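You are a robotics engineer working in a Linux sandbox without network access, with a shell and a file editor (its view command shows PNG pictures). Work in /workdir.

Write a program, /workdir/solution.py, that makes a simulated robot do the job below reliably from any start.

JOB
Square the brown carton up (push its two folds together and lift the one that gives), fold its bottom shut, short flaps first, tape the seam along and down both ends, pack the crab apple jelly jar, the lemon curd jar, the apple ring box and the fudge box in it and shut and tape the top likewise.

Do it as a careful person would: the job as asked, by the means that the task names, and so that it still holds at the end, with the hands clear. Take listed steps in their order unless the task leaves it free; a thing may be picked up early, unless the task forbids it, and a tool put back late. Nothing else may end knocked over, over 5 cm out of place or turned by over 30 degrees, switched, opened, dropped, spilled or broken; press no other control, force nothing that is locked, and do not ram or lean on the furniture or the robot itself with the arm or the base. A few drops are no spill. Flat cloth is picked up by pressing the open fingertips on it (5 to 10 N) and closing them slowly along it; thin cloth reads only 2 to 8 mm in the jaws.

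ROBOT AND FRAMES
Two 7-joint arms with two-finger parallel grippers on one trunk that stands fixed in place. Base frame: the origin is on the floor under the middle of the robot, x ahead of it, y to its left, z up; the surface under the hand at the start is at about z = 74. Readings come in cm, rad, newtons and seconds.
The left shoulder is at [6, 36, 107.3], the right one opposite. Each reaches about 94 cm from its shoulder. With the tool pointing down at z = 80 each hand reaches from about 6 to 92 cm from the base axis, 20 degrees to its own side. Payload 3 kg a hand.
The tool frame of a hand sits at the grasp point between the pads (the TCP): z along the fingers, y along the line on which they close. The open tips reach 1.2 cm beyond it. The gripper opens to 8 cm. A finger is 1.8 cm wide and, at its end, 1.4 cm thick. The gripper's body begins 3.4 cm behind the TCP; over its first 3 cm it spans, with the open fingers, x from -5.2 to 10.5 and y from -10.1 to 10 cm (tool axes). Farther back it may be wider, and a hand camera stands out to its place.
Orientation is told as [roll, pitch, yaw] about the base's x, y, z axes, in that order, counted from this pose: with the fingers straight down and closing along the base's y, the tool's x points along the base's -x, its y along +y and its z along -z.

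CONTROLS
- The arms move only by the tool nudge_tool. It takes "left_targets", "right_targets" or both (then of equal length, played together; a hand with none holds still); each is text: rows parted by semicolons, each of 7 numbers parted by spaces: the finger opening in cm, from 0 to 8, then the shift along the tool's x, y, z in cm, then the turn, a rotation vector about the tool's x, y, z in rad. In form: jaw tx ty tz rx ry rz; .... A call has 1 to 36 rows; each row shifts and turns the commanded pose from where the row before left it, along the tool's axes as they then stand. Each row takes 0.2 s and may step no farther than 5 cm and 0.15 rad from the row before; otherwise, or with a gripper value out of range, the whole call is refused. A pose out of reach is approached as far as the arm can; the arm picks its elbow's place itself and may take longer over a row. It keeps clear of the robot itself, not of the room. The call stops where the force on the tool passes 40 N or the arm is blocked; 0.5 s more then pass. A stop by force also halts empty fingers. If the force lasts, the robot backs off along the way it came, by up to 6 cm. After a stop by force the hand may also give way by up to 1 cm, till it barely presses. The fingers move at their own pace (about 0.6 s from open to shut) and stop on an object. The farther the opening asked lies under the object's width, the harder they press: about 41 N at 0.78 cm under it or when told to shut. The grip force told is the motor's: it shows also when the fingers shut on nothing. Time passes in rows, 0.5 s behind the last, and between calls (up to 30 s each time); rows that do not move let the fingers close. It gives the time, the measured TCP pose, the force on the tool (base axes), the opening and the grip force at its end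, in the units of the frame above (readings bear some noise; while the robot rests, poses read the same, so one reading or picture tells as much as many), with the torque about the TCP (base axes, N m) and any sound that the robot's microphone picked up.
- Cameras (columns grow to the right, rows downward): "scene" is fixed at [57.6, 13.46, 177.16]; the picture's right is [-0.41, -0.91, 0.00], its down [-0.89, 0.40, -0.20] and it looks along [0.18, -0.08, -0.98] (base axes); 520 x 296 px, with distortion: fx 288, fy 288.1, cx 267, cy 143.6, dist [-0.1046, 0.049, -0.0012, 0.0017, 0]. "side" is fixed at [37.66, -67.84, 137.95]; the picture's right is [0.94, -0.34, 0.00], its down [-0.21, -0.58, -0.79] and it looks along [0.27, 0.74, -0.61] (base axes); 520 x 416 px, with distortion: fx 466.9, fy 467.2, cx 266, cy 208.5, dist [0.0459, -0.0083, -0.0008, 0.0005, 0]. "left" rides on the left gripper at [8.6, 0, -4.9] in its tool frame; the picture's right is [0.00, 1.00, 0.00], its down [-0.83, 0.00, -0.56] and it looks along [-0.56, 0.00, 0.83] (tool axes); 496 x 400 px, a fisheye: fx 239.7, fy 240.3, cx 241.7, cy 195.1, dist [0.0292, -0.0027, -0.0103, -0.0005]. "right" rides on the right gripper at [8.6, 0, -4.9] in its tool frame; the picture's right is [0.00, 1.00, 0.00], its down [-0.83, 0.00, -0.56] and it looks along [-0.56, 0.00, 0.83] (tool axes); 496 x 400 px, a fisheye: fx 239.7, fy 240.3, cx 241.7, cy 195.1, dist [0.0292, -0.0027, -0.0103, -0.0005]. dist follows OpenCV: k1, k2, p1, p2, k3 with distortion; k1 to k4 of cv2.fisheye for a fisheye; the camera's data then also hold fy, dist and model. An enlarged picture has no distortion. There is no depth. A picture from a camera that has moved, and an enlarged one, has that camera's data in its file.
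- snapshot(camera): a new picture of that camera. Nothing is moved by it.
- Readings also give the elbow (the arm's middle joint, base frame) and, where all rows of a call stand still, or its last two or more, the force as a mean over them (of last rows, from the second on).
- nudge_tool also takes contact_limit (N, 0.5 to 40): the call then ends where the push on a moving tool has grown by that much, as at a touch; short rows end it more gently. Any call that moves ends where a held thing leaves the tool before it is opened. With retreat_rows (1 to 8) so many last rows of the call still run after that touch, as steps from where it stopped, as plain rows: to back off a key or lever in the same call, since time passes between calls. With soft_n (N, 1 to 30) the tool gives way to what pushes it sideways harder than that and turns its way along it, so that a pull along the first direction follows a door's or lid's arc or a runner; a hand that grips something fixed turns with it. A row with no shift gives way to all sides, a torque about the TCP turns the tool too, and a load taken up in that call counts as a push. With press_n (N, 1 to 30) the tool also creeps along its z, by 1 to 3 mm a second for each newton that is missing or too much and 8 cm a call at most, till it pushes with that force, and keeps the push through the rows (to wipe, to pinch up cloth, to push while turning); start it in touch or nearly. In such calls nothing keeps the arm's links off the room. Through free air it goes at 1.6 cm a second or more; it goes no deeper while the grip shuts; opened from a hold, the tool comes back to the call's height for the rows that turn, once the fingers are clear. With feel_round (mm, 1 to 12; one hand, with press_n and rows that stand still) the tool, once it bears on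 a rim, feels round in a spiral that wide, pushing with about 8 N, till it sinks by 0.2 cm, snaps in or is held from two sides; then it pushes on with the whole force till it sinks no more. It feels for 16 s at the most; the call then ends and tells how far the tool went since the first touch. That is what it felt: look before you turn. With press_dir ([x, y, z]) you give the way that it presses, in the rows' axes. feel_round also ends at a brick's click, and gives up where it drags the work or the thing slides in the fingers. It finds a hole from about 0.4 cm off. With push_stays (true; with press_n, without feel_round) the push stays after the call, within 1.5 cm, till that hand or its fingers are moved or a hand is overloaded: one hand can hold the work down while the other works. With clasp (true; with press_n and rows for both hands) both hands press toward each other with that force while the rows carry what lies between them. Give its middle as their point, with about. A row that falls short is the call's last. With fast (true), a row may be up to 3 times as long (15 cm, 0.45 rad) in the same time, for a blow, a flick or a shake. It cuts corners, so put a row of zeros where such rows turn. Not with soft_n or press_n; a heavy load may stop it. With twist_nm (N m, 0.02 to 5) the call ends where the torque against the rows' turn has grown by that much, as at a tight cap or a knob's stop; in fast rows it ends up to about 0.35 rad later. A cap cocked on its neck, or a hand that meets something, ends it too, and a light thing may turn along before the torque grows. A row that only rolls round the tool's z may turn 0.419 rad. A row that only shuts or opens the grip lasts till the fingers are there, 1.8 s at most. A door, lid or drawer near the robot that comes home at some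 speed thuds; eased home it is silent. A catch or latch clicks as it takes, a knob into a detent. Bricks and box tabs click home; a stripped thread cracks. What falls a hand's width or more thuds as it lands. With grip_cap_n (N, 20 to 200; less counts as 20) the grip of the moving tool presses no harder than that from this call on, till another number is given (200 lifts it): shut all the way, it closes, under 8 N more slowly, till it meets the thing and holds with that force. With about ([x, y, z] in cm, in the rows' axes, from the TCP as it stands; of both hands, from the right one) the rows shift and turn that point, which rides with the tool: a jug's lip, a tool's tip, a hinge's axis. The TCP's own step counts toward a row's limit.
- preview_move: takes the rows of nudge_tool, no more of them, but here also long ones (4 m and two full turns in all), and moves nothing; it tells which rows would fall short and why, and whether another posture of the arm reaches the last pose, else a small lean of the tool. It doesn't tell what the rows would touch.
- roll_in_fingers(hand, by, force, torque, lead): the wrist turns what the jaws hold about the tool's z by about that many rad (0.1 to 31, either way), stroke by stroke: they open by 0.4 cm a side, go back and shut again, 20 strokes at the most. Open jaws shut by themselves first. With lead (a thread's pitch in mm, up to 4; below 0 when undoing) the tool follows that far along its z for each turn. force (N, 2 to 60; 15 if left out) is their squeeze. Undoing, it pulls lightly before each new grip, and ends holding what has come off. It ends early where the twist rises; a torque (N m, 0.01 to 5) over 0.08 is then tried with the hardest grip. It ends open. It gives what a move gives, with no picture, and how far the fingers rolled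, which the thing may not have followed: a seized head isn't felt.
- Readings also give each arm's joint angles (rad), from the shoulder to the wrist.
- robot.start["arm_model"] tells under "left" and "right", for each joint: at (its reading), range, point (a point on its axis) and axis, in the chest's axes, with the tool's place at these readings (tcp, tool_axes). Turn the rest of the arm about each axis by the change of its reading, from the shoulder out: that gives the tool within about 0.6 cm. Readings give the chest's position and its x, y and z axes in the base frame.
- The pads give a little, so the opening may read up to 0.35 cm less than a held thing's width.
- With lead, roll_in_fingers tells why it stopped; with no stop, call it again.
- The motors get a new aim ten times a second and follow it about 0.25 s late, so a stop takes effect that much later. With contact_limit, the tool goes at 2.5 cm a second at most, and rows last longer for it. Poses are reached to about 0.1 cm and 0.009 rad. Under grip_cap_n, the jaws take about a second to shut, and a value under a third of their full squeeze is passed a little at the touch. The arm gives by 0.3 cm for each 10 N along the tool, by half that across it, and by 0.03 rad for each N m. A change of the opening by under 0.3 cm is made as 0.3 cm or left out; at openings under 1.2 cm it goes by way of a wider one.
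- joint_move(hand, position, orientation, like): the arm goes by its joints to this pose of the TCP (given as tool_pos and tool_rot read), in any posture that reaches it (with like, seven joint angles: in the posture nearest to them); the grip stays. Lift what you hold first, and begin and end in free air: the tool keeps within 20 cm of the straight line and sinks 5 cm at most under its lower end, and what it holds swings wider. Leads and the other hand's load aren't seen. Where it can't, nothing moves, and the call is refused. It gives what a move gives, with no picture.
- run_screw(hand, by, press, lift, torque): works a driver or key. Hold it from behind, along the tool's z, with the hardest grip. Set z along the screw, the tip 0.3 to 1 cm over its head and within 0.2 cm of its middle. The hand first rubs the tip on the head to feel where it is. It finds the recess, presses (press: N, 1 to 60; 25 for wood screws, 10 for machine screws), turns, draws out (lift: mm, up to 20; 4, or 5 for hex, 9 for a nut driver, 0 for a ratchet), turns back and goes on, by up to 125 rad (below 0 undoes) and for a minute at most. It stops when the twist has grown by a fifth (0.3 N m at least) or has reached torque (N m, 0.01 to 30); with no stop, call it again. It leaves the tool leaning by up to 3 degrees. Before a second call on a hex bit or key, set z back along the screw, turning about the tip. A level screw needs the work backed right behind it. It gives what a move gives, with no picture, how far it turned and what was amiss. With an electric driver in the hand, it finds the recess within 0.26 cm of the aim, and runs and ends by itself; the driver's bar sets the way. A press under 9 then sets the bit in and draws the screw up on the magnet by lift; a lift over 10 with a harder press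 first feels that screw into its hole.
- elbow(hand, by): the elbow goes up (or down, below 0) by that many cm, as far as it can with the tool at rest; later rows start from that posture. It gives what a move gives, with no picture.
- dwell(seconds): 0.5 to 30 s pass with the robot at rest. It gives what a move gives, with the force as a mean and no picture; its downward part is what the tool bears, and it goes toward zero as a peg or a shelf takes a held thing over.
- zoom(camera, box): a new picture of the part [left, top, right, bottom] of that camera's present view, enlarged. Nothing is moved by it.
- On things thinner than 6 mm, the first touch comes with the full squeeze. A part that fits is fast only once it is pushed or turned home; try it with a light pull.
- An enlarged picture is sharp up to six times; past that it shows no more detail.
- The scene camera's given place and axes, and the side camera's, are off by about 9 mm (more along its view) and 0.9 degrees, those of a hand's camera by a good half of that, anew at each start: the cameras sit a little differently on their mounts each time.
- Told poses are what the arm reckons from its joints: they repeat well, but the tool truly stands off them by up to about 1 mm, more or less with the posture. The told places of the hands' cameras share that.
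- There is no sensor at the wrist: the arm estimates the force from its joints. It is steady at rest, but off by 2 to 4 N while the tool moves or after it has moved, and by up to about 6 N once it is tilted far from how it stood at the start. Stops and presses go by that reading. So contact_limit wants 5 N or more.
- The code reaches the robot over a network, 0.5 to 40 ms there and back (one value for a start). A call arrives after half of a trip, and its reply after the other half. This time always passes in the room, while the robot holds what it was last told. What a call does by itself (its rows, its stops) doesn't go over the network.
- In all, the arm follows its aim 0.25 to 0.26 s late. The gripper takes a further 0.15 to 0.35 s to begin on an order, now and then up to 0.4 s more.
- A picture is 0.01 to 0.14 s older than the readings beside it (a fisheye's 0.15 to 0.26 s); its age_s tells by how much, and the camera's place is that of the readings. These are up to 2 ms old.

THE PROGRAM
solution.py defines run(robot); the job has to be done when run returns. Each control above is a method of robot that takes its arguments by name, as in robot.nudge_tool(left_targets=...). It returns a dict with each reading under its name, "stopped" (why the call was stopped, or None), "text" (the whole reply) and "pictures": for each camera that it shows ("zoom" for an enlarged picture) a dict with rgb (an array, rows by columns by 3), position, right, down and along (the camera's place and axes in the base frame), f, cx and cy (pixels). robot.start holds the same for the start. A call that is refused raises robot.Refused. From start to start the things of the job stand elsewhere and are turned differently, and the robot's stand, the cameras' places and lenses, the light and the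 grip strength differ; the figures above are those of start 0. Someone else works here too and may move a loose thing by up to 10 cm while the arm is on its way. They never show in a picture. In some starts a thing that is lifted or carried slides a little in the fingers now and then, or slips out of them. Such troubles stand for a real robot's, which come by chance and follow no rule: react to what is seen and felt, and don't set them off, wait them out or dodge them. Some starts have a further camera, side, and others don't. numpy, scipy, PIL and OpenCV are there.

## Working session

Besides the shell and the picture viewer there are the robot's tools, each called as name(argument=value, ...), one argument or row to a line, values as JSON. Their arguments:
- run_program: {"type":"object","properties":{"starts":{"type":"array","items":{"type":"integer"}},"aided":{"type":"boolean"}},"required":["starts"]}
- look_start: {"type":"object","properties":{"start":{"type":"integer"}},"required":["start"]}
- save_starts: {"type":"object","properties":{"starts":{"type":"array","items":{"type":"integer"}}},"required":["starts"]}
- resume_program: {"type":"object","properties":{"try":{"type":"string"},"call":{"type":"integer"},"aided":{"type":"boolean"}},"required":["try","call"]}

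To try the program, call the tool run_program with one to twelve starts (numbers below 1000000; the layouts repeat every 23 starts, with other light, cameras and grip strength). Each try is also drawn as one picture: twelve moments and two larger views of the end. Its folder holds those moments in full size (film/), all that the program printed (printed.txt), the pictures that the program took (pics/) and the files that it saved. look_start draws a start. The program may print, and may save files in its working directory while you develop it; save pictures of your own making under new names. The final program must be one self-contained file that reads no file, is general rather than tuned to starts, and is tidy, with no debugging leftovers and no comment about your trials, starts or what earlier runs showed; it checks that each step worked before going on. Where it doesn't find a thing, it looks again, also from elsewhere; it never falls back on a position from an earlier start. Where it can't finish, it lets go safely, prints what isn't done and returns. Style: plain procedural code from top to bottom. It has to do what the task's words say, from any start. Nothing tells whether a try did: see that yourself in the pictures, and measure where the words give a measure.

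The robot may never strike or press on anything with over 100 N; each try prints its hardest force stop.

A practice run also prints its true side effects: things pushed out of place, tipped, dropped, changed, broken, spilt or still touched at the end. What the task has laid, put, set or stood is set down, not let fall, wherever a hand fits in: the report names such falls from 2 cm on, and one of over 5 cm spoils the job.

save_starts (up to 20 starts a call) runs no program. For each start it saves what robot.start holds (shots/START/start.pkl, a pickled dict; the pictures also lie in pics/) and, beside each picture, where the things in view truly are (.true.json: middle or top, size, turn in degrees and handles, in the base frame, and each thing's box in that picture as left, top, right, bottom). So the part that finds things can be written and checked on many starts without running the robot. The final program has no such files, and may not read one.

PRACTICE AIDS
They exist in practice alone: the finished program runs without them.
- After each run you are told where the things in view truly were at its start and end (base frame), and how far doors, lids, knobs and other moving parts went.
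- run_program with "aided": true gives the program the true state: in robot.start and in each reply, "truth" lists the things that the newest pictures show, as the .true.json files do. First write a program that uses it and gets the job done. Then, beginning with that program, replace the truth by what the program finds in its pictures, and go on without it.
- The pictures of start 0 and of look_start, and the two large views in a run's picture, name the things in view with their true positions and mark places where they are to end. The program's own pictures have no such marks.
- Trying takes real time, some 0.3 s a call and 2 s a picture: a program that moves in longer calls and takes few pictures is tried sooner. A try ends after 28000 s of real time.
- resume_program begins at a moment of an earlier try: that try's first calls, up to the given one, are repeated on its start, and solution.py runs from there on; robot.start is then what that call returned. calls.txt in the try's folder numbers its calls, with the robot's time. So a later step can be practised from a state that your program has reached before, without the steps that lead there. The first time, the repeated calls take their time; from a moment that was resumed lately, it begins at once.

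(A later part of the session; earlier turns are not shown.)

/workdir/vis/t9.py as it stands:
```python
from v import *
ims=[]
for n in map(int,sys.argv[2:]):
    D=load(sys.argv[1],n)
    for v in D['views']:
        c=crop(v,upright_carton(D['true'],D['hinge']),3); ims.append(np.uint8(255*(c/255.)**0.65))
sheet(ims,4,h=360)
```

```bash
cd /workdir; ls src vis work; wc -l src/*.py
```

```text
src:
a_motion.py
b2_find.py
b_vision.py
c_steps.py
dbg.py
main.py
mk.sh
t1.py
t2.py
t3.py
t4.py
t5.py
t6.py
t7.py
t8.py
t9.py

vis:
dry.py
t1.py
t2.py
t3.py
t4.py
t5.py
t6.py
t7.py
t8.py
t9.py
v.py

work:
c_steps_old.py
col.py
dbg.py
e1.py
e10.py
e11.py
e12.py
e13.py
e14.py
e15.py
e16.py
e17.py
e18.py
e19.py
e2.py
e20.py
e21.py
e22.py
e3.py
e4.py
e5.py
e6.py
e7.py
e8.py
e9.py
ex0.py
gun0.py
k1.py
k2.py
k3.py
k4.py
k5.py
k6.py
k7.py
k8.py
kin.py
lay.py
lib.py
mk.sh
montage.py
om.py
om2.py
ortho.py
scene_m0.png
scene_m1.png
sq0.py
t.png
tile.py
  265 src/a_motion.py
  129 src/b2_find.py
  210 src/b_vision.py
  558 src/c_steps.py
  108 src/dbg.py
   21 src/main.py
   13 src/t1.py
   14 src/t2.py
   16 src/t3.py
   16 src/t4.py
   11 src/t5.py
   12 src/t6.py
   19 src/t7.py
   19 src/t8.py
   10 src/t9.py
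 1421 total
```

```bash
cd /workdir; cat src/a_motion.py src/main.py src/dbg.py src/t9.py src/mk.sh
```

```text
import math
import warnings

import cv2
import numpy as np
from scipy.spatial import ConvexHull
from scipy.spatial.transform import Rotation as Rot

warnings.filterwarnings('ignore', message='Gimbal lock')

# Lengths are in cm and angles in degrees. A pose is (position, 3 x 3 matrix of the tool's axes).
HANDS = ('left', 'right')
SIDE = {'left': 1, 'right': -1}
UP = np.array([0.0, 0.0, 1.0])
DOWN = np.diag([-1.0, 1.0, -1.0])
TABLE = 74.0
TIP = 1.2                   # how far the fingertips reach beyond the TCP
FINGER = 0.88               # half of a finger's width

# The carton. Its place is (x, y, yaw of its length); its flaps are counted from upright, inward.
LONG, SHORT, WALL, FLAP, CARD = 21.0, 15.0, 9.6, 7.5, 0.35
STEP, SLOT = 0.4, 0.3       # the short flaps are hinged so much lower; all flaps are so much narrower at each side
FLAT = 2.0                  # how far it gapes when flat
ON_FLAPS, ON_BASE = 17.05, 9.8      # height of the upper hinges when it stands on open flaps, and on shut ones

# The tape gun, in its own frame: x from the handle to the roller, y toward the roll, z up as it lies on the table.
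GUN_AXIS = 2.9              # height of its middle plane as it lies
ROLL_AT, ROLLER_AT, ROLLER = np.array([13.1, 2.6, 0.0]), np.array([23.55, -3.35, 0.0]), 1.2
GRIP_AT = np.array([5.0, 0.0, 0.35])
GUN_TILT = 30.0             # so tilted, the hand's body rests on the handle and the gun cannot droop

# The goods, each with its spot in the carton (along, across, floor) and the hand's turn and lean there.
GOODS = {
    'fudge box': dict(size=(7.0, 4.5, 4.0), colour='purple', hand='right', spot=(0.3, 1.0, 0.4), turn=-90, lean=15),
    'apple ring box': dict(size=(7.5, 4.0, 6.0), colour='green', hand='left', spot=(5.9, -1.0, 0.75), turn=-90, lean=0),
    'crab apple jelly jar': dict(size=(5.0, 5.0, 6.2), colour='red', hand='left', spot=(-5.5, -3.3, 0.75), turn=-90, lean=0),
    'lemon curd jar': dict(size=(5.0, 5.0, 6.2), colour='yellow', hand='right', spot=(-5.5, 3.3, 0.75), turn=90, lean=0),
}

S = {}                      # the robot, its newest readings, what it was last told and what it has found


class Failed(Exception):
    """A step did not work."""


# ---------------------------------------------------------------- geometry

def unit(v):
    v = np.asarray(v, float)
    return v / np.linalg.norm(v)


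def sin(deg):
    return np.sin(np.radians(deg))


def cos(deg):
    return np.cos(np.radians(deg))


def rot(axis, deg):
    return Rot.from_rotvec(unit(axis) * math.radians(deg)).as_matrix()


def wrap(deg, period=360):
    return (deg + period / 2) % period - period / 2


def heading(deg):
    return np.array([cos(deg), sin(deg), 0.0])


def bearing(v):
    return math.degrees(math.atan2(v[1], v[0]))


def down(yaw):
    return rot(UP, yaw) @ DOWN


def frame(z, y):
    z = unit(z)
    y = unit(np.asarray(y, float) - z * (np.asarray(y, float) @ z))
    return np.column_stack([np.cross(y, z), y, z])


def at(place, a, b, z):
    """The point a along and b across a place (x, y, yaw), z above the table."""
    return np.array([place[0], place[1], TABLE + z]) + a * heading(place[2]) + b * heading(place[2] + 90)


def shoulder(hand):
    return np.array([6.0, 36.0 * SIDE[hand], 107.3])


# ---------------------------------------------------------------- moving the arms

def note(reply):
    S['now'] = reply
    return reply


def pose(hand):
    now = S['now']
    return np.array(now[hand + '_tool_pos'], float), Rot.from_euler('xyz', now[hand + '_tool_rot']).as_matrix() @ DOWN


def force(hand):
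    return np.array(S['now'][hand + '_contact_force'], float)


def gap(hand):
    return S['now'][hand + '_finger_gap']


def setup(robot):
    S['robot'] = robot
    note(robot.dwell(seconds=0.5))
    S['cmd'] = {h: pose(h) for h in HANDS}
    S['jaw'] = {h: 0.0 if S['now'][h + '_grip_force'] > 10 else min(8.0, round(gap(h), 1)) for h in HANDS}
    S['heard'] = ''


def wait(seconds):
    note(S['robot'].dwell(seconds=seconds))


def rows(hand, poses):
    p0, r0 = S['cmd'][hand]
    out = []
    for p, r in poses:
        out.append('%.2f %.4f %.4f %.4f %.5f %.5f %.5f' % (
            S['jaw'][hand], *(r0.T @ (p - p0)), *Rot.from_matrix(r0.T @ r).as_rotvec()))
        p0, r0 = p, r
    return '; '.join(out)


def follow(paths, step=4.0, turn=0.14, jaw=None, **options):
    """Play the hands' paths (equally long lists of poses) together, in rows of at most step cm and turn rad."""
    for hand in paths:
        if jaw is not None:
            S['jaw'][hand] = jaw
    dense = {h: [] for h in paths}
    last = {h: S['cmd'][h] for h in paths}
    for goals in zip(*paths.values()):
        goal = dict(zip(paths, goals))
        spin = {h: Rot.from_matrix(last[h][1].T @ goal[h][1]).as_rotvec() for h in paths}
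        n = math.ceil(max(max(np.linalg.norm(goal[h][0] - last[h][0]) / step, np.linalg.norm(spin[h]) / turn, 0.5)
                          for h in paths) - 1e-6)
        for h in paths:
            dense[h] += [(last[h][0] + (goal[h][0] - last[h][0]) * k / n,
                          last[h][1] @ Rot.from_rotvec(spin[h] * k / n).as_matrix()) for k in range(1, n + 1)]
        last = goal
    for i in range(0, len(dense[hand]), 36):
        part = {h: dense[h][i:i + 36] for h in paths}
        reply = note(S['robot'].nudge_tool(**{h + '_targets': rows(h, part[h]) for h in paths}, **options))
        lines = reply['text'].split('\n')
        S['heard'] += ' '.join(line for line in lines if 'heard' in line)
        short = [line for line in lines if 'short' in line]
        for h in paths:
            off = np.linalg.norm(pose(h)[0] - part[h][-1][0]) > 2.0
            S['cmd'][h] = pose(h) if reply['stopped'] or short or off or 'press_n' in options else part[h][-1]
        if reply['stopped'] and 'contact_limit' in options:
            break
        if reply['stopped'] or short:
            raise Failed('a move did not finish: %s' % (reply['stopped'] or short[0]))
    return reply


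def go(hand, *poses, **options):
    return follow({hand: poses or [S['cmd'][hand]]}, **options)


def both(poses, values, **options):
    """Move both hands through poses(side, value) for each of the values."""
    return follow({h: [poses(SIDE[h], v) for v in values] for h in HANDS}, **options)


def shifted(hand, by):
    p, r = S['cmd'][hand]
    return p + by, r


def lean_and_yaw(hand, p, r):
    """Split an orientation into a lean and the yaw by which the wrist gets there."""
    axis = np.cross(-UP, r[:, 2])
    lean = axis / (np.linalg.norm(axis) + 1e-12) * math.acos(np.clip(-r[2, 2], -1, 1))
    yaw = bearing(-(Rot.from_rotvec(-lean).as_matrix() @ r)[:, 0])
    middle = bearing(p - shoulder(hand)) - 57 * SIDE[hand]
    return lean, middle + wrap(yaw - middle)


def arc(hand, goal, n=8):
    """A straight path to a pose on which the wrist turns the way that it has room for."""
    start = S['cmd'][hand]
    (lean0, yaw0), (lean1, yaw1) = lean_and_yaw(hand, *start), lean_and_yaw(hand, *goal)
    return [(start[0] + (goal[0] - start[0]) * t,
             Rot.from_rotvec(lean0 + (lean1 - lean0) * t).as_matrix() @ down(yaw0 + (yaw1 - yaw0) * t))
            for t in np.arange(1, n + 1) / n]


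def within_reach(hand, p, r):
    """The pose, drawn toward the shoulder by as much as the arm is too short for it."""
    out = p - 20.7 * r[:, 2] - shoulder(hand)
    wrist = math.hypot(out @ r[:, 2], np.linalg.norm(np.cross(out, r[:, 2])) - 8.5)
    return p - max(0.0, wrist - 70.5) * 1.1 * heading(bearing(out)), r


def travel(goals, height, **options):
    """Take the hands up to a height over the table, across, and down to their goals."""
    def high(p, r):
        return np.array([p[0], p[1], max(p[2], TABLE + height)]), r

    n = math.ceil(max(abs(lean_and_yaw(h, *g)[1] - lean_and_yaw(h, *S['cmd'][h])[1]) for h, g in goals.items()) / 48 + 0.01)
    paths = {}
    for hand, goal in goals.items():
        start = S['cmd'][hand]
        S['cmd'][hand] = high(*start)
        paths[hand] = [within_reach(hand, *via) for via in [high(*start)] + arc(hand, high(*goal), n)] + [goal]
        S['cmd'][hand] = start
    return follow(paths, **options)


def press(hand, newtons):
    """Push down with a force that stays until this hand moves again."""
    p, r = S['cmd'][hand]
    go(hand, *[(p, r)] * 10, press_n=newtons, press_dir=(r.T @ -UP).tolist(), push_stays=True)


def rest(*hands, swing=1.2):
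    """Take hands out of the way. With more swing an arm keeps its elbow out from here on, which leaves room for the other."""
    goals = {h: (np.array([56.0, 30.0 * SIDE[h], TABLE + 32]), down(-30 * SIDE[h])) for h in hands or HANDS}
    travel(goals, 30)
    for hand, (p, r) in goals.items():
        if abs(S['now'][hand + '_joint angles'][2] - swing) > 0.25:
            note(S['robot'].joint_move(hand=hand, position=p.tolist(), orientation=Rot.from_matrix(r @ DOWN).as_euler('xyz').tolist(),
                                       like=[0.07 - swing, -0.15, swing, 2.2, 0.15 * swing, 1.05, -0.5]))
            S['cmd'][hand] = pose(hand)


def back_off():
    """Let go of whatever the hands bear on, and lift them."""
    for hand in HANDS:
        try:
            p, r = pose(hand)
            go(hand, jaw=min(8.0, gap(hand) + 2))
            go(hand, (p - 2 * r[:, 2], r), (p - 3 * r[:, 2] + UP * max(0.0, TABLE + 20 - p[2]), r), step=1.5)
        except Failed as trouble:
            print('The %s hand is not clear: %s' % (hand, trouble))


def attempt(action, *arguments):
    try:
        action(*arguments)
    except Failed as trouble:
        print('Trouble: %s' % trouble)
        back_off()


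def tries(failure, count=3):
    yield from range(count)
    raise Failed(failure)


# ---------------------------------------------------------------- the job

def run(robot):
    setup(robot)
    try:
        q = survey()
        clear_table(q)
        q = square_up(q)
        q = stand_up(q)
        q = seal(shut(q, ON_FLAPS), ON_FLAPS)
        q = open_top(turn_over(q))
        for name in GOODS:
            pack(name, q)
            q = see_upright(q, ON_BASE)
        q = raise_top(q)
        q = seal(shut(q, ON_BASE), ON_BASE)
        rest()
        print('done', S['now']['time'])
    except Failed as trouble:
        print('FAILED', trouble)
        log('failed'); S['robot'].snapshot(camera='scene')
# ---- development only
import pickle, time as _time
from PIL import Image
USE_TRUTH = True
TRUE = {}
def _note_truth(r):
    T = {t['name'].replace('brown carton ', ''): t for t in r.get('truth', [])}
    return T
def snap_truth(need=None):
    T = {}
    for cam in S.setdefault('dcams', ['scene', 'side']) + ['left', 'right']:
        try: T.update(_note_truth(S['robot'].snapshot(camera=cam)))
        except S['robot'].Refused: S['dcams'] = ['scene']
        if need is None or need(T): break
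    return T
_n = [0]
def look(*hands):
    wait(0.5)
    R = {h: S['robot'].snapshot(camera=h) for h in hands or HANDS}
    TRUE.clear()
    for r in R.values(): TRUE.update(_note_truth(r))
    _n[0] += 1
    S['dump'] = dict(pics={h: dict(r['pictures'][h]) for h, r in R.items()}, truth=TRUE, poses={h: pose(h) for h in HANDS}, time=S['now']['time'],
                     mount={h: m.copy() for h, m in MOUNT.items()}, table=S.get('table'), gun=S.get('gun'), goods=S.get('goods'))
    dump()
    print('  look %d t%.0f' % (_n[0], S['now']['time']), *['%s off %s q %s' % (h[0], np.round(pose(h)[0] - S['cmd'][h][0], 2), np.round(S['now'][h + '_joint angles'], 1).tolist()) for h in R])
    for h in R:
        if S['now'][h + '_grip_force'] < 5: S['cmd'][h] = pose(h)
    return [make_view(h, r['pictures'][h]) for h, r in R.items()]
def dump(**more):
    S['dump'].update(more); pickle.dump(S['dump'], open('look%02d.pkl' % _n[0], 'wb'))
def heard():
    h = S['heard'].replace('heard: ', ' '); S['heard'] = ''
    return h
def log(tag):
    print(tag, 't%.0f' % S['now']['time'], *['%s F%s d%s g%.2f' % (h[0], np.round(force(h)).astype(int).tolist(), np.round(pose(h)[0] - S['cmd'][h][0], 2).tolist(), gap(h)) for h in HANDS], heard())
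def true_lying(T):
    if 'back wall' in T and ('left wall' in T or 'right wall' in T):
        w = T.get('left wall') or T['right wall']
        yaw = 90 + wrap(bearing(T['back wall']['axis']), 180)
        th = 180 - T['back wall']['now']
        c = np.array(T['back wall']['centre']) + SHORT / 2 * cos(th) * heading(yaw)
        return np.array([c[0], c[1], yaw, th])
def true_upright(T, guess, hinge):
    e = 'bottom' if hinge > 12 else 'top'
    N = ['%s %s flap' % (k, e) for k in ('left', 'right', 'front', 'back')]
    if not all(n in T for n in N[2:]): return None
    f, b = T[N[2]], T[N[3]]
    c = (np.array(f['pivot']) + b['pivot']) / 2
    yaw = guess[2] + wrap(bearing(f['axis']) - guess[2], 180)
    d = np.array(f['pivot']) - c
    q = np.array([c[0], c[1], yaw, wrap(bearing(d) - yaw - 90, 180), *guess[4:]], float)
    for n in N:
        if n in T:
            k = int(round((bearing(np.array(T[n]['pivot']) - c) - yaw) / 90)) % 4
            q[4 + k] = T[n]['now']
    return q
_see_lying, _see_upright, _find_gun, _find_good = see_lying, see_upright, find_gun, find_good
def _compare(tag, q, t, **more):
    dump(kind=tag, true=t, **more)
    print(tag, 'true', None if t is None else np.round(t, 1).tolist(), 'err', None if t is None or q is None else np.round(q - t, 2).tolist())
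    return t if USE_TRUTH and t is not None else q
def see_lying(guess):
    q = _see_lying(guess); t = true_lying(TRUE)
    if t is None and TRUE: TRUE.update(snap_truth(lambda T: true_lying(T) is not None)); t = true_lying(TRUE)
    return _compare('lying', q, t, guess=guess)
def see_upright(guess, hinge):
    q = _see_upright(guess, hinge); t = true_upright(TRUE, guess, hinge)
    if t is None and TRUE: TRUE.update(snap_truth(lambda T: true_upright({**TRUE, **T}, guess, hinge) is not None)); t = true_upright(TRUE, guess, hinge)
    return _compare('upright', q, t, guess=guess, hinge=hinge)
def find_gun(views):
    g = TRUE.get('red tape gun'); q = _find_gun(views)
    return _compare('gun', q, g and np.array([*g['handles'][0][:2], g['yaw']]))
def find_good(name, views):
    g = TRUE.get(name); q = _find_good(name, views)
    t = g and np.array([*g['centre'][:2], g['yaw'] if q is None else q[2] + wrap(g['yaw'] - q[2], 180) * ('box' in name)])
    return _compare(name, q, t)
_calibrate = calibrate
def calibrate(views):
    q, found = _calibrate(views)
    print('mount', {h: np.round(m, 2).tolist() for h, m in MOUNT.items()}, 'found %.2f' % found, 'table', S['table'])
    return _compare('flat', q, true_lying(TRUE)), found


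def restore(run, n):
    import glob
    D = pickle.load(open(glob.glob('/workdir/runs/%s*/look%02d.pkl' % (run, n))[0], 'rb'))
    MOUNT.update(D['mount']); S.update({k: D[k] for k in ('table', 'gun', 'goods')})
    return D
def gun_state(q=None, hinge=0):
    g = _note_truth(S['robot'].snapshot(camera='left')).get('red tape gun')
    if not g: return ''
    p, r = pose('left'); G = r @ GUN_IN_HAND
    H = G.T @ (np.array(g['handles'][0]) - p) + GRIP_AT; C = G.T @ (np.array(g['centre']) - p) + GRIP_AT
    d = C - H
    twist, tilt = bearing(d) - 10.8, math.degrees(math.asin(d[2] / np.linalg.norm(d)))
    out = 'H%s twist %.1f tilt %.1f' % (np.round(H, 1).tolist(), twist, tilt)
    if q is not None:
        R = rot(UP, twist) @ rot([0, 1, 0], -tilt)
        w = p + G @ (C + R @ (ROLLER_AT - [9.39, 1.79, 0]) - GRIP_AT) - at(q, 0, 0, hinge)
        out += ' roller %.2f %.2f %.2f' % (w @ heading(q[2]), w @ heading(q[2] + 90), w[2])
    return out
def glog(tag, q, hinge):
    f = force('left')
    (p, r), (pc, rc) = pose('left'), S['cmd']['left']
    w = Rot.from_matrix(r @ rc.T).as_rotvec() / 0.0003; B = np.array([heading(q[2]), heading(q[2] + 90), UP])
    print(tag, 'F', np.round(B @ f).astype(int).tolist(), 'd', np.round(B @ (p - pc), 2).tolist(), 'M', np.round(B @ w).astype(int).tolist(), 'g%.2f' % gap('left'), gun_state(q, hinge) if GUN_STATE else '', heard())
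GUN_STATE = True


def run(robot):
    setup(robot); restore('060', 15)
    S['roller'] = ROLLER_AT - GRIP_AT
    q = np.array([68.3, -1.0, 35.6, -2.5, 90, 90, 90, 90]); hinge = ON_FLAPS
    tack(q, hinge)
    lay_strip(q, hinge)
    rest('right'); return_gun(); rest('left')
    see_upright(q, hinge)
#!/bin/bash
cd /workdir/src; cat a_motion.py b_vision.py b2_find.py c_steps.py dbg.py "$@" > ../solution.py; python3 -m py_compile ../solution.py
```

```bash
cd /workdir; sed -n 1,300p src/c_steps.py
```

```text
# ---------------------------------------------------------------- looking at the carton

def eyes(place, top, turn=0):
    """Both cameras on a carton, so that between them they see both ends and both sides."""
    target, height = at(place, 0, 0, top / 2), 26 + 0.6 * top
    return {'left': view_pose(at(place, 0, 0, height) + 28 * heading(88 + turn), target),
            'right': view_pose(at(place, 0, 0, height) + 26 * heading(-126 + turn), target)}


def see_lying(guess):
    top = 1 + SHORT * sin(guess[3])
    travel(eyes(guess, top), top + 8)
    return find_carton(look(), lying_carton, guess, [2, 2, 6, 10], [0.5, 0.5, 2, 3])[0]


def see_upright(guess, hinge):
    top = hinge + FLAP * cos(min(np.abs(guess[4:])))
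    travel(eyes(guess, top), top + 6)
    return find_carton(look(), lambda q: upright_carton(q, hinge), guess, [2, 2, 6, 0, 0, 0, 0, 0], [0.5, 0.5, 2, 2, 5, 5, 5, 5])[0]


def with_flaps(q, shorts=None, longs=None):
    q = np.array([*q, 0, 0, 0, 0, 0][:8], float)
    if shorts is not None:
        q[[4, 6]] = shorts
    if longs is not None:
        q[[5, 7]] = longs
    return q


def near(place, goal, distance, turn):
    return math.dist(place[:2], goal[:2]) < distance and abs(place[2] - goal[2]) < turn


def station(name):
    """Where the carton is worked on: within reach of both arms and well on the table."""
    return np.array([np.clip(S['table'][0] + 9.5, 67.5, 71), *{'flat': (-19, 90), 'roll': (-11, 90), 'work': (-1, 40)}[name]])


# ---------------------------------------------------------------- the goods

def survey():
    views = []
    for eye, target in (((52, 32, 40), (72, 30, 0)), ((66, 28, 32), (71, -2, 0)), ((82, 27, 30), (69, 0, 0))):
        travel({h: view_pose(np.array(eye) * [1, SIDE[h], 1] + TABLE * UP, np.array(target) * [1, SIDE[h], 1] + TABLE * UP)
                for h in HANDS}, 26, jaw=8)
        views += look()
    find_table(views)
    flat, found = calibrate(views)
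    find_table(views)
    S['gun'] = find_gun(views)
    S['goods'] = {name: find_good(name, views) for name in GOODS}
    return flat


def grasp_pose(name, lean):
    """The hand on a good's top edge, tilted where it is far off and turned so that the fingers miss its neighbours."""
    good, where = GOODS[name], S['goods'][name]
    hand, (length, width, height) = good['hand'], good['size']
    out = (at(where, 0, 0, 0) - shoulder(hand))[:2]
    tilt = math.degrees(math.asin(np.clip((np.linalg.norm(out) - 77) / 21, 0, 0.6)))
    others = [solid for other, place in S['goods'].items() if other != name for solid in good_model(place, GOODS[other]['size'])]
    outlines = [np.float32(solid[0, :, :2]) for solid in others + lying_gun(S['gun'])]

    def merit(yaw):
        tips = [at([*where[:2], yaw], 0, side * (width / 2 + 2), 0)[:2] for side in (1, -1)]
        room = min(-cv2.pointPolygonTest(outline, tuple(tip), True) for outline in outlines for tip in tips)
        return min(room, 3.0) - abs(yaw - bearing(out) + (0 if tilt else 15 * SIDE[hand])) / 100

    turns = [wrap(where[2] - bearing(out), 180)] if length > width else range(-90, 91, 10)
    yaw = max((bearing(out) + turn for turn in turns), key=merit)
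    return at(where, 0, 0, height - 0.7), rot(heading(bearing(out) - 90), tilt) @ down(yaw) @ rot([0, 1, 0], lean)


def pick(name, lean):
    """Look at a good from close by and take it. Gives the lean of the hand at which it hangs upright."""
    good = GOODS[name]
    hand, width = good['hand'], good['size'][1]
    for _ in tries('the %s cannot be picked up' % name, 6):
        p, r = grasp_pose(name, lean)
        travel({hand: (p - 8 * r[:, 2], r)}, 21, jaw=min(8.0, width + 2.5))
        before, where = S['goods'][name], find_good(name, look(hand))
        if where is None:
            continue
        S['goods'][name] = where
        if math.dist(before[:2], where[:2]) > 2.5:
            continue
        p, r = grasp_pose(name, lean)
        go(hand, (p - 4 * r[:, 2], r))
        go(hand, (p, r), step=1.2)
        go(hand, jaw=0, grip_cap_n=20)
        go(hand, (p + 3 * UP, r), step=1.5)
        log('picked ' + name)
        if abs(gap(hand) - width) < 0.8:
            return math.degrees(math.atan2(r[2, 0], -r[2, 2]))
        go(hand, (p, r), step=1.5)
        go(hand, jaw=8)


def put(name, place, floor, lean, height):
    """Set the held good down at a place, coming over at a height."""
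    good = GOODS[name]
    hand, (_, width, tall) = good['hand'], good['size']

    def above(z):
        return at(place, 0, 0, floor + tall - 0.7 + z), down(place[2]) @ rot([0, 1, 0], lean)

    travel({hand: above(height)}, floor + tall + height, step=3)
    go(hand, above(min(height, 7)), step=1.5)
    go(hand, above(0.1), step=0.5, contact_limit=10)
    log('put %s %s %s' % (name, S['now']['stopped'] is not None, np.round(pose(hand)[0] - above(0)[0], 2)))
    go(hand, jaw=width + 1.0)
    go(hand, above(4), above(height + 2), step=2)


def parking_room(name, flat):
    """For each point of the grid, by how much a good standing there keeps clear of the work and within its hand's reach."""
    def corners(place, half_length, half_width, shift=0.0):
        return [at(place, shift + a * half_length, b * half_width, 0)[:2] for a in (1, -1) for b in (1, -1)]

    zones = [corners(flat, 19, 13) + corners(station('flat'), 19, 13), corners(station('roll'), 33, 12), corners(S['gun'], 6, 10.5, 2)]
    zones += [corners(where, 6.5, 6.5) for other, where in S['goods'].items() if other in S['parked']]
    free = np.ones(GRID.shape[:2], np.uint8)
    for zone in zones:
        cv2.fillConvexPoly(free, cv2.convexHull(np.int32(np.rint(zone - GRID[0, 0, :2])[:, ::-1])), 0)
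    reach = np.linalg.norm((GRID - shoulder(GOODS[name]['hand']))[..., :2], axis=2)
    return np.minimum(cv2.distanceTransform(free, cv2.DIST_L2, 5) - 4.5, 76 - reach)


def clear_table(flat):
    S['parked'] = []
    for name in sorted(GOODS, key=lambda n: S['goods'][n][0]):
        room, where = parking_room(name, flat), S['goods'][name]
        way = np.linalg.norm(GRID[..., :2] - where[:2], axis=2)
        if room.flat[way.argmin()] < 0:
            merit = np.minimum(np.minimum(room, S['room'] - 6), 1.5) - way / 100 - 9 * (GRID[..., 1] * SIDE[GOODS[name]['hand']] < 0)
            spot = np.array([*GRID.reshape(-1, 3)[merit.argmax(), :2], 0.0])
            print('park', name, spot, merit.max())
            put(name, spot, 0, pick(name, 0), 8)
            S['goods'][name] = spot
        S['parked'].append(name)


def pack(name, q):
    good = GOODS[name]
    a, b, floor = good['spot']
    rest()
    lean = pick(name, good['lean'])
    put(name, [*at(q, a, b, 0)[:2], q[2] + good['turn']], floor, lean, 16)
    S['goods'][name] = np.array([*at(q, a, b, 0)[:2], q[2] + 90])
    look(good['hand'])


# ---------------------------------------------------------------- squaring and moving the carton

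def drag(place, goal, top, half):
    """Slide the shut or flat carton to another place with the fingertips of both hands on its top."""
    def hands(side, q):
        lean = 20 if side < 0 and half < 12 else 0
        r = rot(heading(q[2] + 90), -lean) @ down(q[2] + 90 + side * 90)
        return at(q[:3], side * half, 0, top + FINGER * sin(lean) + q[3]) - TIP * r[:, 2], r

    place = place[:3]
    travel({h: hands(SIDE[h], [*place, 2.0]) for h in HANDS}, top + 12, jaw=7)
    both(hands, [[*place, 0.3], [*place, -0.25]], step=0.6)
    log('pressing')
    both(hands, [[*(place + (goal - place) * t), -0.25] for t in np.linspace(0, 1, 9)], step=1.2, turn=0.06)
    both(hands, [[*goal, 1.0], [*goal, 6.0]], step=2)


def carry_by_flap(place, goal, hinge):
    """Slide the open carton to another place by one of its upright long flaps."""
    def hold(q, z):
        return at(q, 0, -SHORT / 2 - CARD / 2, hinge + FLAP + z), down(q[2])

    place = place[:3]
    rest()
    travel({'right': hold(place, 3)}, hinge + FLAP + 5, jaw=4)
    go('right', hold(place, -1.5), step=1.5)
    go('right', jaw=0, grip_cap_n=20)
    go('right', *[hold(place + (goal - place) * t, -1.3) for t in np.linspace(0, 1, 7)], step=1.0, turn=0.06)
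    go('right', hold(goal, -1.5))
    go('right', jaw=4)
    go('right', hold(goal, 5))


def open_up(q):
    """The left fingers stop the fold that stays down; the right ones push the other fold in and carry it up and over."""
    along = heading(q[2])
    low_fold = at(q, LONG / 2 + SHORT / 2 * cos(q[3]), 0, 0)

    def stop(angle, push, lift=0.0):
        lean = np.interp(angle, [30, 65], [0, 20])
        z = 0.3 + 2 * FINGER * sin(lean)
        heights, behind = np.array([z, z + 5.5 * cos(lean) + 4.32 * sin(lean)]), np.array([0, 4.32 * cos(lean) - 5.5 * sin(lean)])
        wall = min(0, *(((heights - CARD) * cos(angle) - CARD) / sin(angle) - behind)) if angle > 45 else 0
        r = rot(np.cross(along, UP), -lean) @ down(q[2] - 180)
        return low_fold - (wall + push) * along + (z + lift) * UP - r @ [-FINGER, 0, TIP], r

    def carry(angle, push, bear=0.0, lift=0.0):
        wall = UP * sin(angle) - along * cos(angle)
        fold = low_fold + 0.37 * UP - LONG * along + SHORT * wall
        r = down(q[2])
        return fold + push * unit(low_fold + CARD * UP - fold) - bear * wall + lift * UP - r @ [-FINGER, 0, TIP], r

    def hands(side, angle):
        push = np.interp(angle, [8, 20, 34], [1.5, 0.7, 0.2])
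        return stop(angle, push) if side > 0 else carry(angle, push, np.interp(angle, [30, 70, 80, 92], [0, 0.2, 0.2, 0.55]))

    start = q[3]
    travel({'left': stop(start, -1.5, 1.2), 'right': carry(start, -1.5, lift=1.5)}, 10 + SHORT * sin(start), jaw=6)
    follow({'left': [stop(start, -1.5), hands(1, start)], 'right': [carry(start, -1.5), hands(-1, start)]}, step=0.3)
    log('preloaded')
    both(hands, [*np.arange(start + 2, 91, 2), 92], step=1.0)
    log('opened')
    go('left', shifted('left', 2 * along), step=0.5)
    go('left', shifted('left', along + 8 * UP), shifted('left', 14 * along + 20 * UP))
    go('right', *[carry(angle, 0.2, 0.5) for angle in range(94, 135, 2)], step=1.0)
    log('over')
    wait(4)
    go('right', *[carry(angle, 0.2, np.interp(angle, [90, 120], [0, 0.4])) for angle in range(132, 89, -2)], step=1.0)
    go('right', shifted('right', 2 * UP), step=0.5)
    go('right', shifted('right', 5 * UP))


def square_up(q):
    for _ in tries('the carton does not open', 4):
        if q[3] < 20 and not near(q, station('flat'), 3, 6):
            attempt(drag, q, station('flat'), 0.95, 14)
            q = see_lying([*station('flat'), FLAT])
        attempt(open_up, q)
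        q = see_lying([*at(q, SHORT / 2 * cos(q[3]), 0, 0)[:2], q[2], 88])
        if abs(q[3] - 90) < 9:
            return q


def clasp_pose(place, side, height, roll, apart):
    """Fingertips toward an end wall; the hand is rolled about the carton's length and its wrist is kept off the table."""
    along, lean = heading(place[2]), -12 * cos(roll)
    r = rot(along, roll) @ frame(-side * along, np.cross(-side * along, UP)) @ rot([0, 1, 0], lean)
    return at(place, side * (LONG / 2 + CARD + apart + FINGER * abs(sin(lean))), 0, height) - TIP * r[:, 2], r


def roll_over(place, goal, first, last, start, end):
    """Clasp the end walls at a height, roll the hands from first to last, and set the carton down with the clasp at the end height."""
    def hands(side, q):
        return clasp_pose(q[0], side, *q[1:])

    place, free, squeeze = place[:3], 19.0, -0.7
    rest(swing=0.1)
    travel({h: hands(SIDE[h], (place, free, -90, 4)) for h in HANDS}, 30, jaw=5)
    both(hands, [(place, free, roll, 4) for roll in np.linspace(-90, first, 4)] + [(place, start + 1, first, 3)])
    both(hands, [(place, start, first, 1)], step=1.2)
    both(hands, [(place, start, first, squeeze)], step=0.4)
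    log('clasped')
    both(hands, [(place, 16.5, first, squeeze)], step=1.5)
    both(hands, [(place + (goal - place) * t, 16.5, first + (last - first) * t, squeeze) for t in np.linspace(0, 1, 37)[1:]], turn=0.1)
    log('rolled')
    both(hands, [(goal, end + 1, last, squeeze)], step=1.5)
    both(hands, [(goal, end, last, squeeze), (goal, end, last, 0.6)], step=0.35)
    both(hands, [(goal, end + 0.5, last, 3), (goal, free, last, 4)] + [(goal, free, roll, 4) for roll in np.linspace(last, -90, 5)])


def bring_to_work(q, hinge):
    for _ in tries('the carton cannot be moved to where it is worked on'):
        attempt(carry_by_flap, q, station('work'), hinge)
        q = see_upright([*station('work'), *q[3:]], hinge)
        if near(q, station('work'), 2, 7):
            return q


def stand_up(q):
    roll_over(q, station('roll') + [2, 0, 0], -30, 60, 10.0, ON_FLAPS - WALL / 2)
    return bring_to_work(see_upright(with_flaps(station('roll')), ON_FLAPS), ON_FLAPS)


def turn_over(q):
    drag(q, station('roll'), ON_FLAPS + 0.45, 9)
    q = see_upright([*station('roll'), *q[3:]], ON_FLAPS)
    roll_over(q, station('roll'), -160, 20, 10.2, 7.3)
    return bring_to_work(see_upright(with_flaps(station('roll')), ON_BASE), ON_BASE)


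# ---------------------------------------------------------------- the flaps

def short_flap_pose(place, hinge, side, angle, radius, off=0.0):
    """The outside of one open finger on a short flap, so far from its hinge; the hand stays between the long flaps."""
    end = [*place[:2], place[2] + 90 - side * 90]
    r = rot(heading(end[2]), -25) @ down(end[2] + 95 + side * 5)
    a = LONG / 2 - radius * sin(angle) + (CARD + off) * cos(angle)
    z = hinge - STEP + radius * cos(angle) + (CARD + off) * sin(angle)
    return at(end, a, -2.0, z) - r @ [-FINGER, np.interp(angle, [90, 100], [5.4, 4.0]), TIP], r


def fold_shorts(q, hinge, most):
    def hands(side, angle):
        return short_flap_pose(q, hinge, side, angle, np.interp(angle, [60, 100], [6.0, 4.3]))

    start = min(q[4], q[6])
    travel({h: short_flap_pose(q, hinge, SIDE[h], start, 6.0, 2.0) for h in HANDS}, hinge + FLAP + 5, jaw=8)
```

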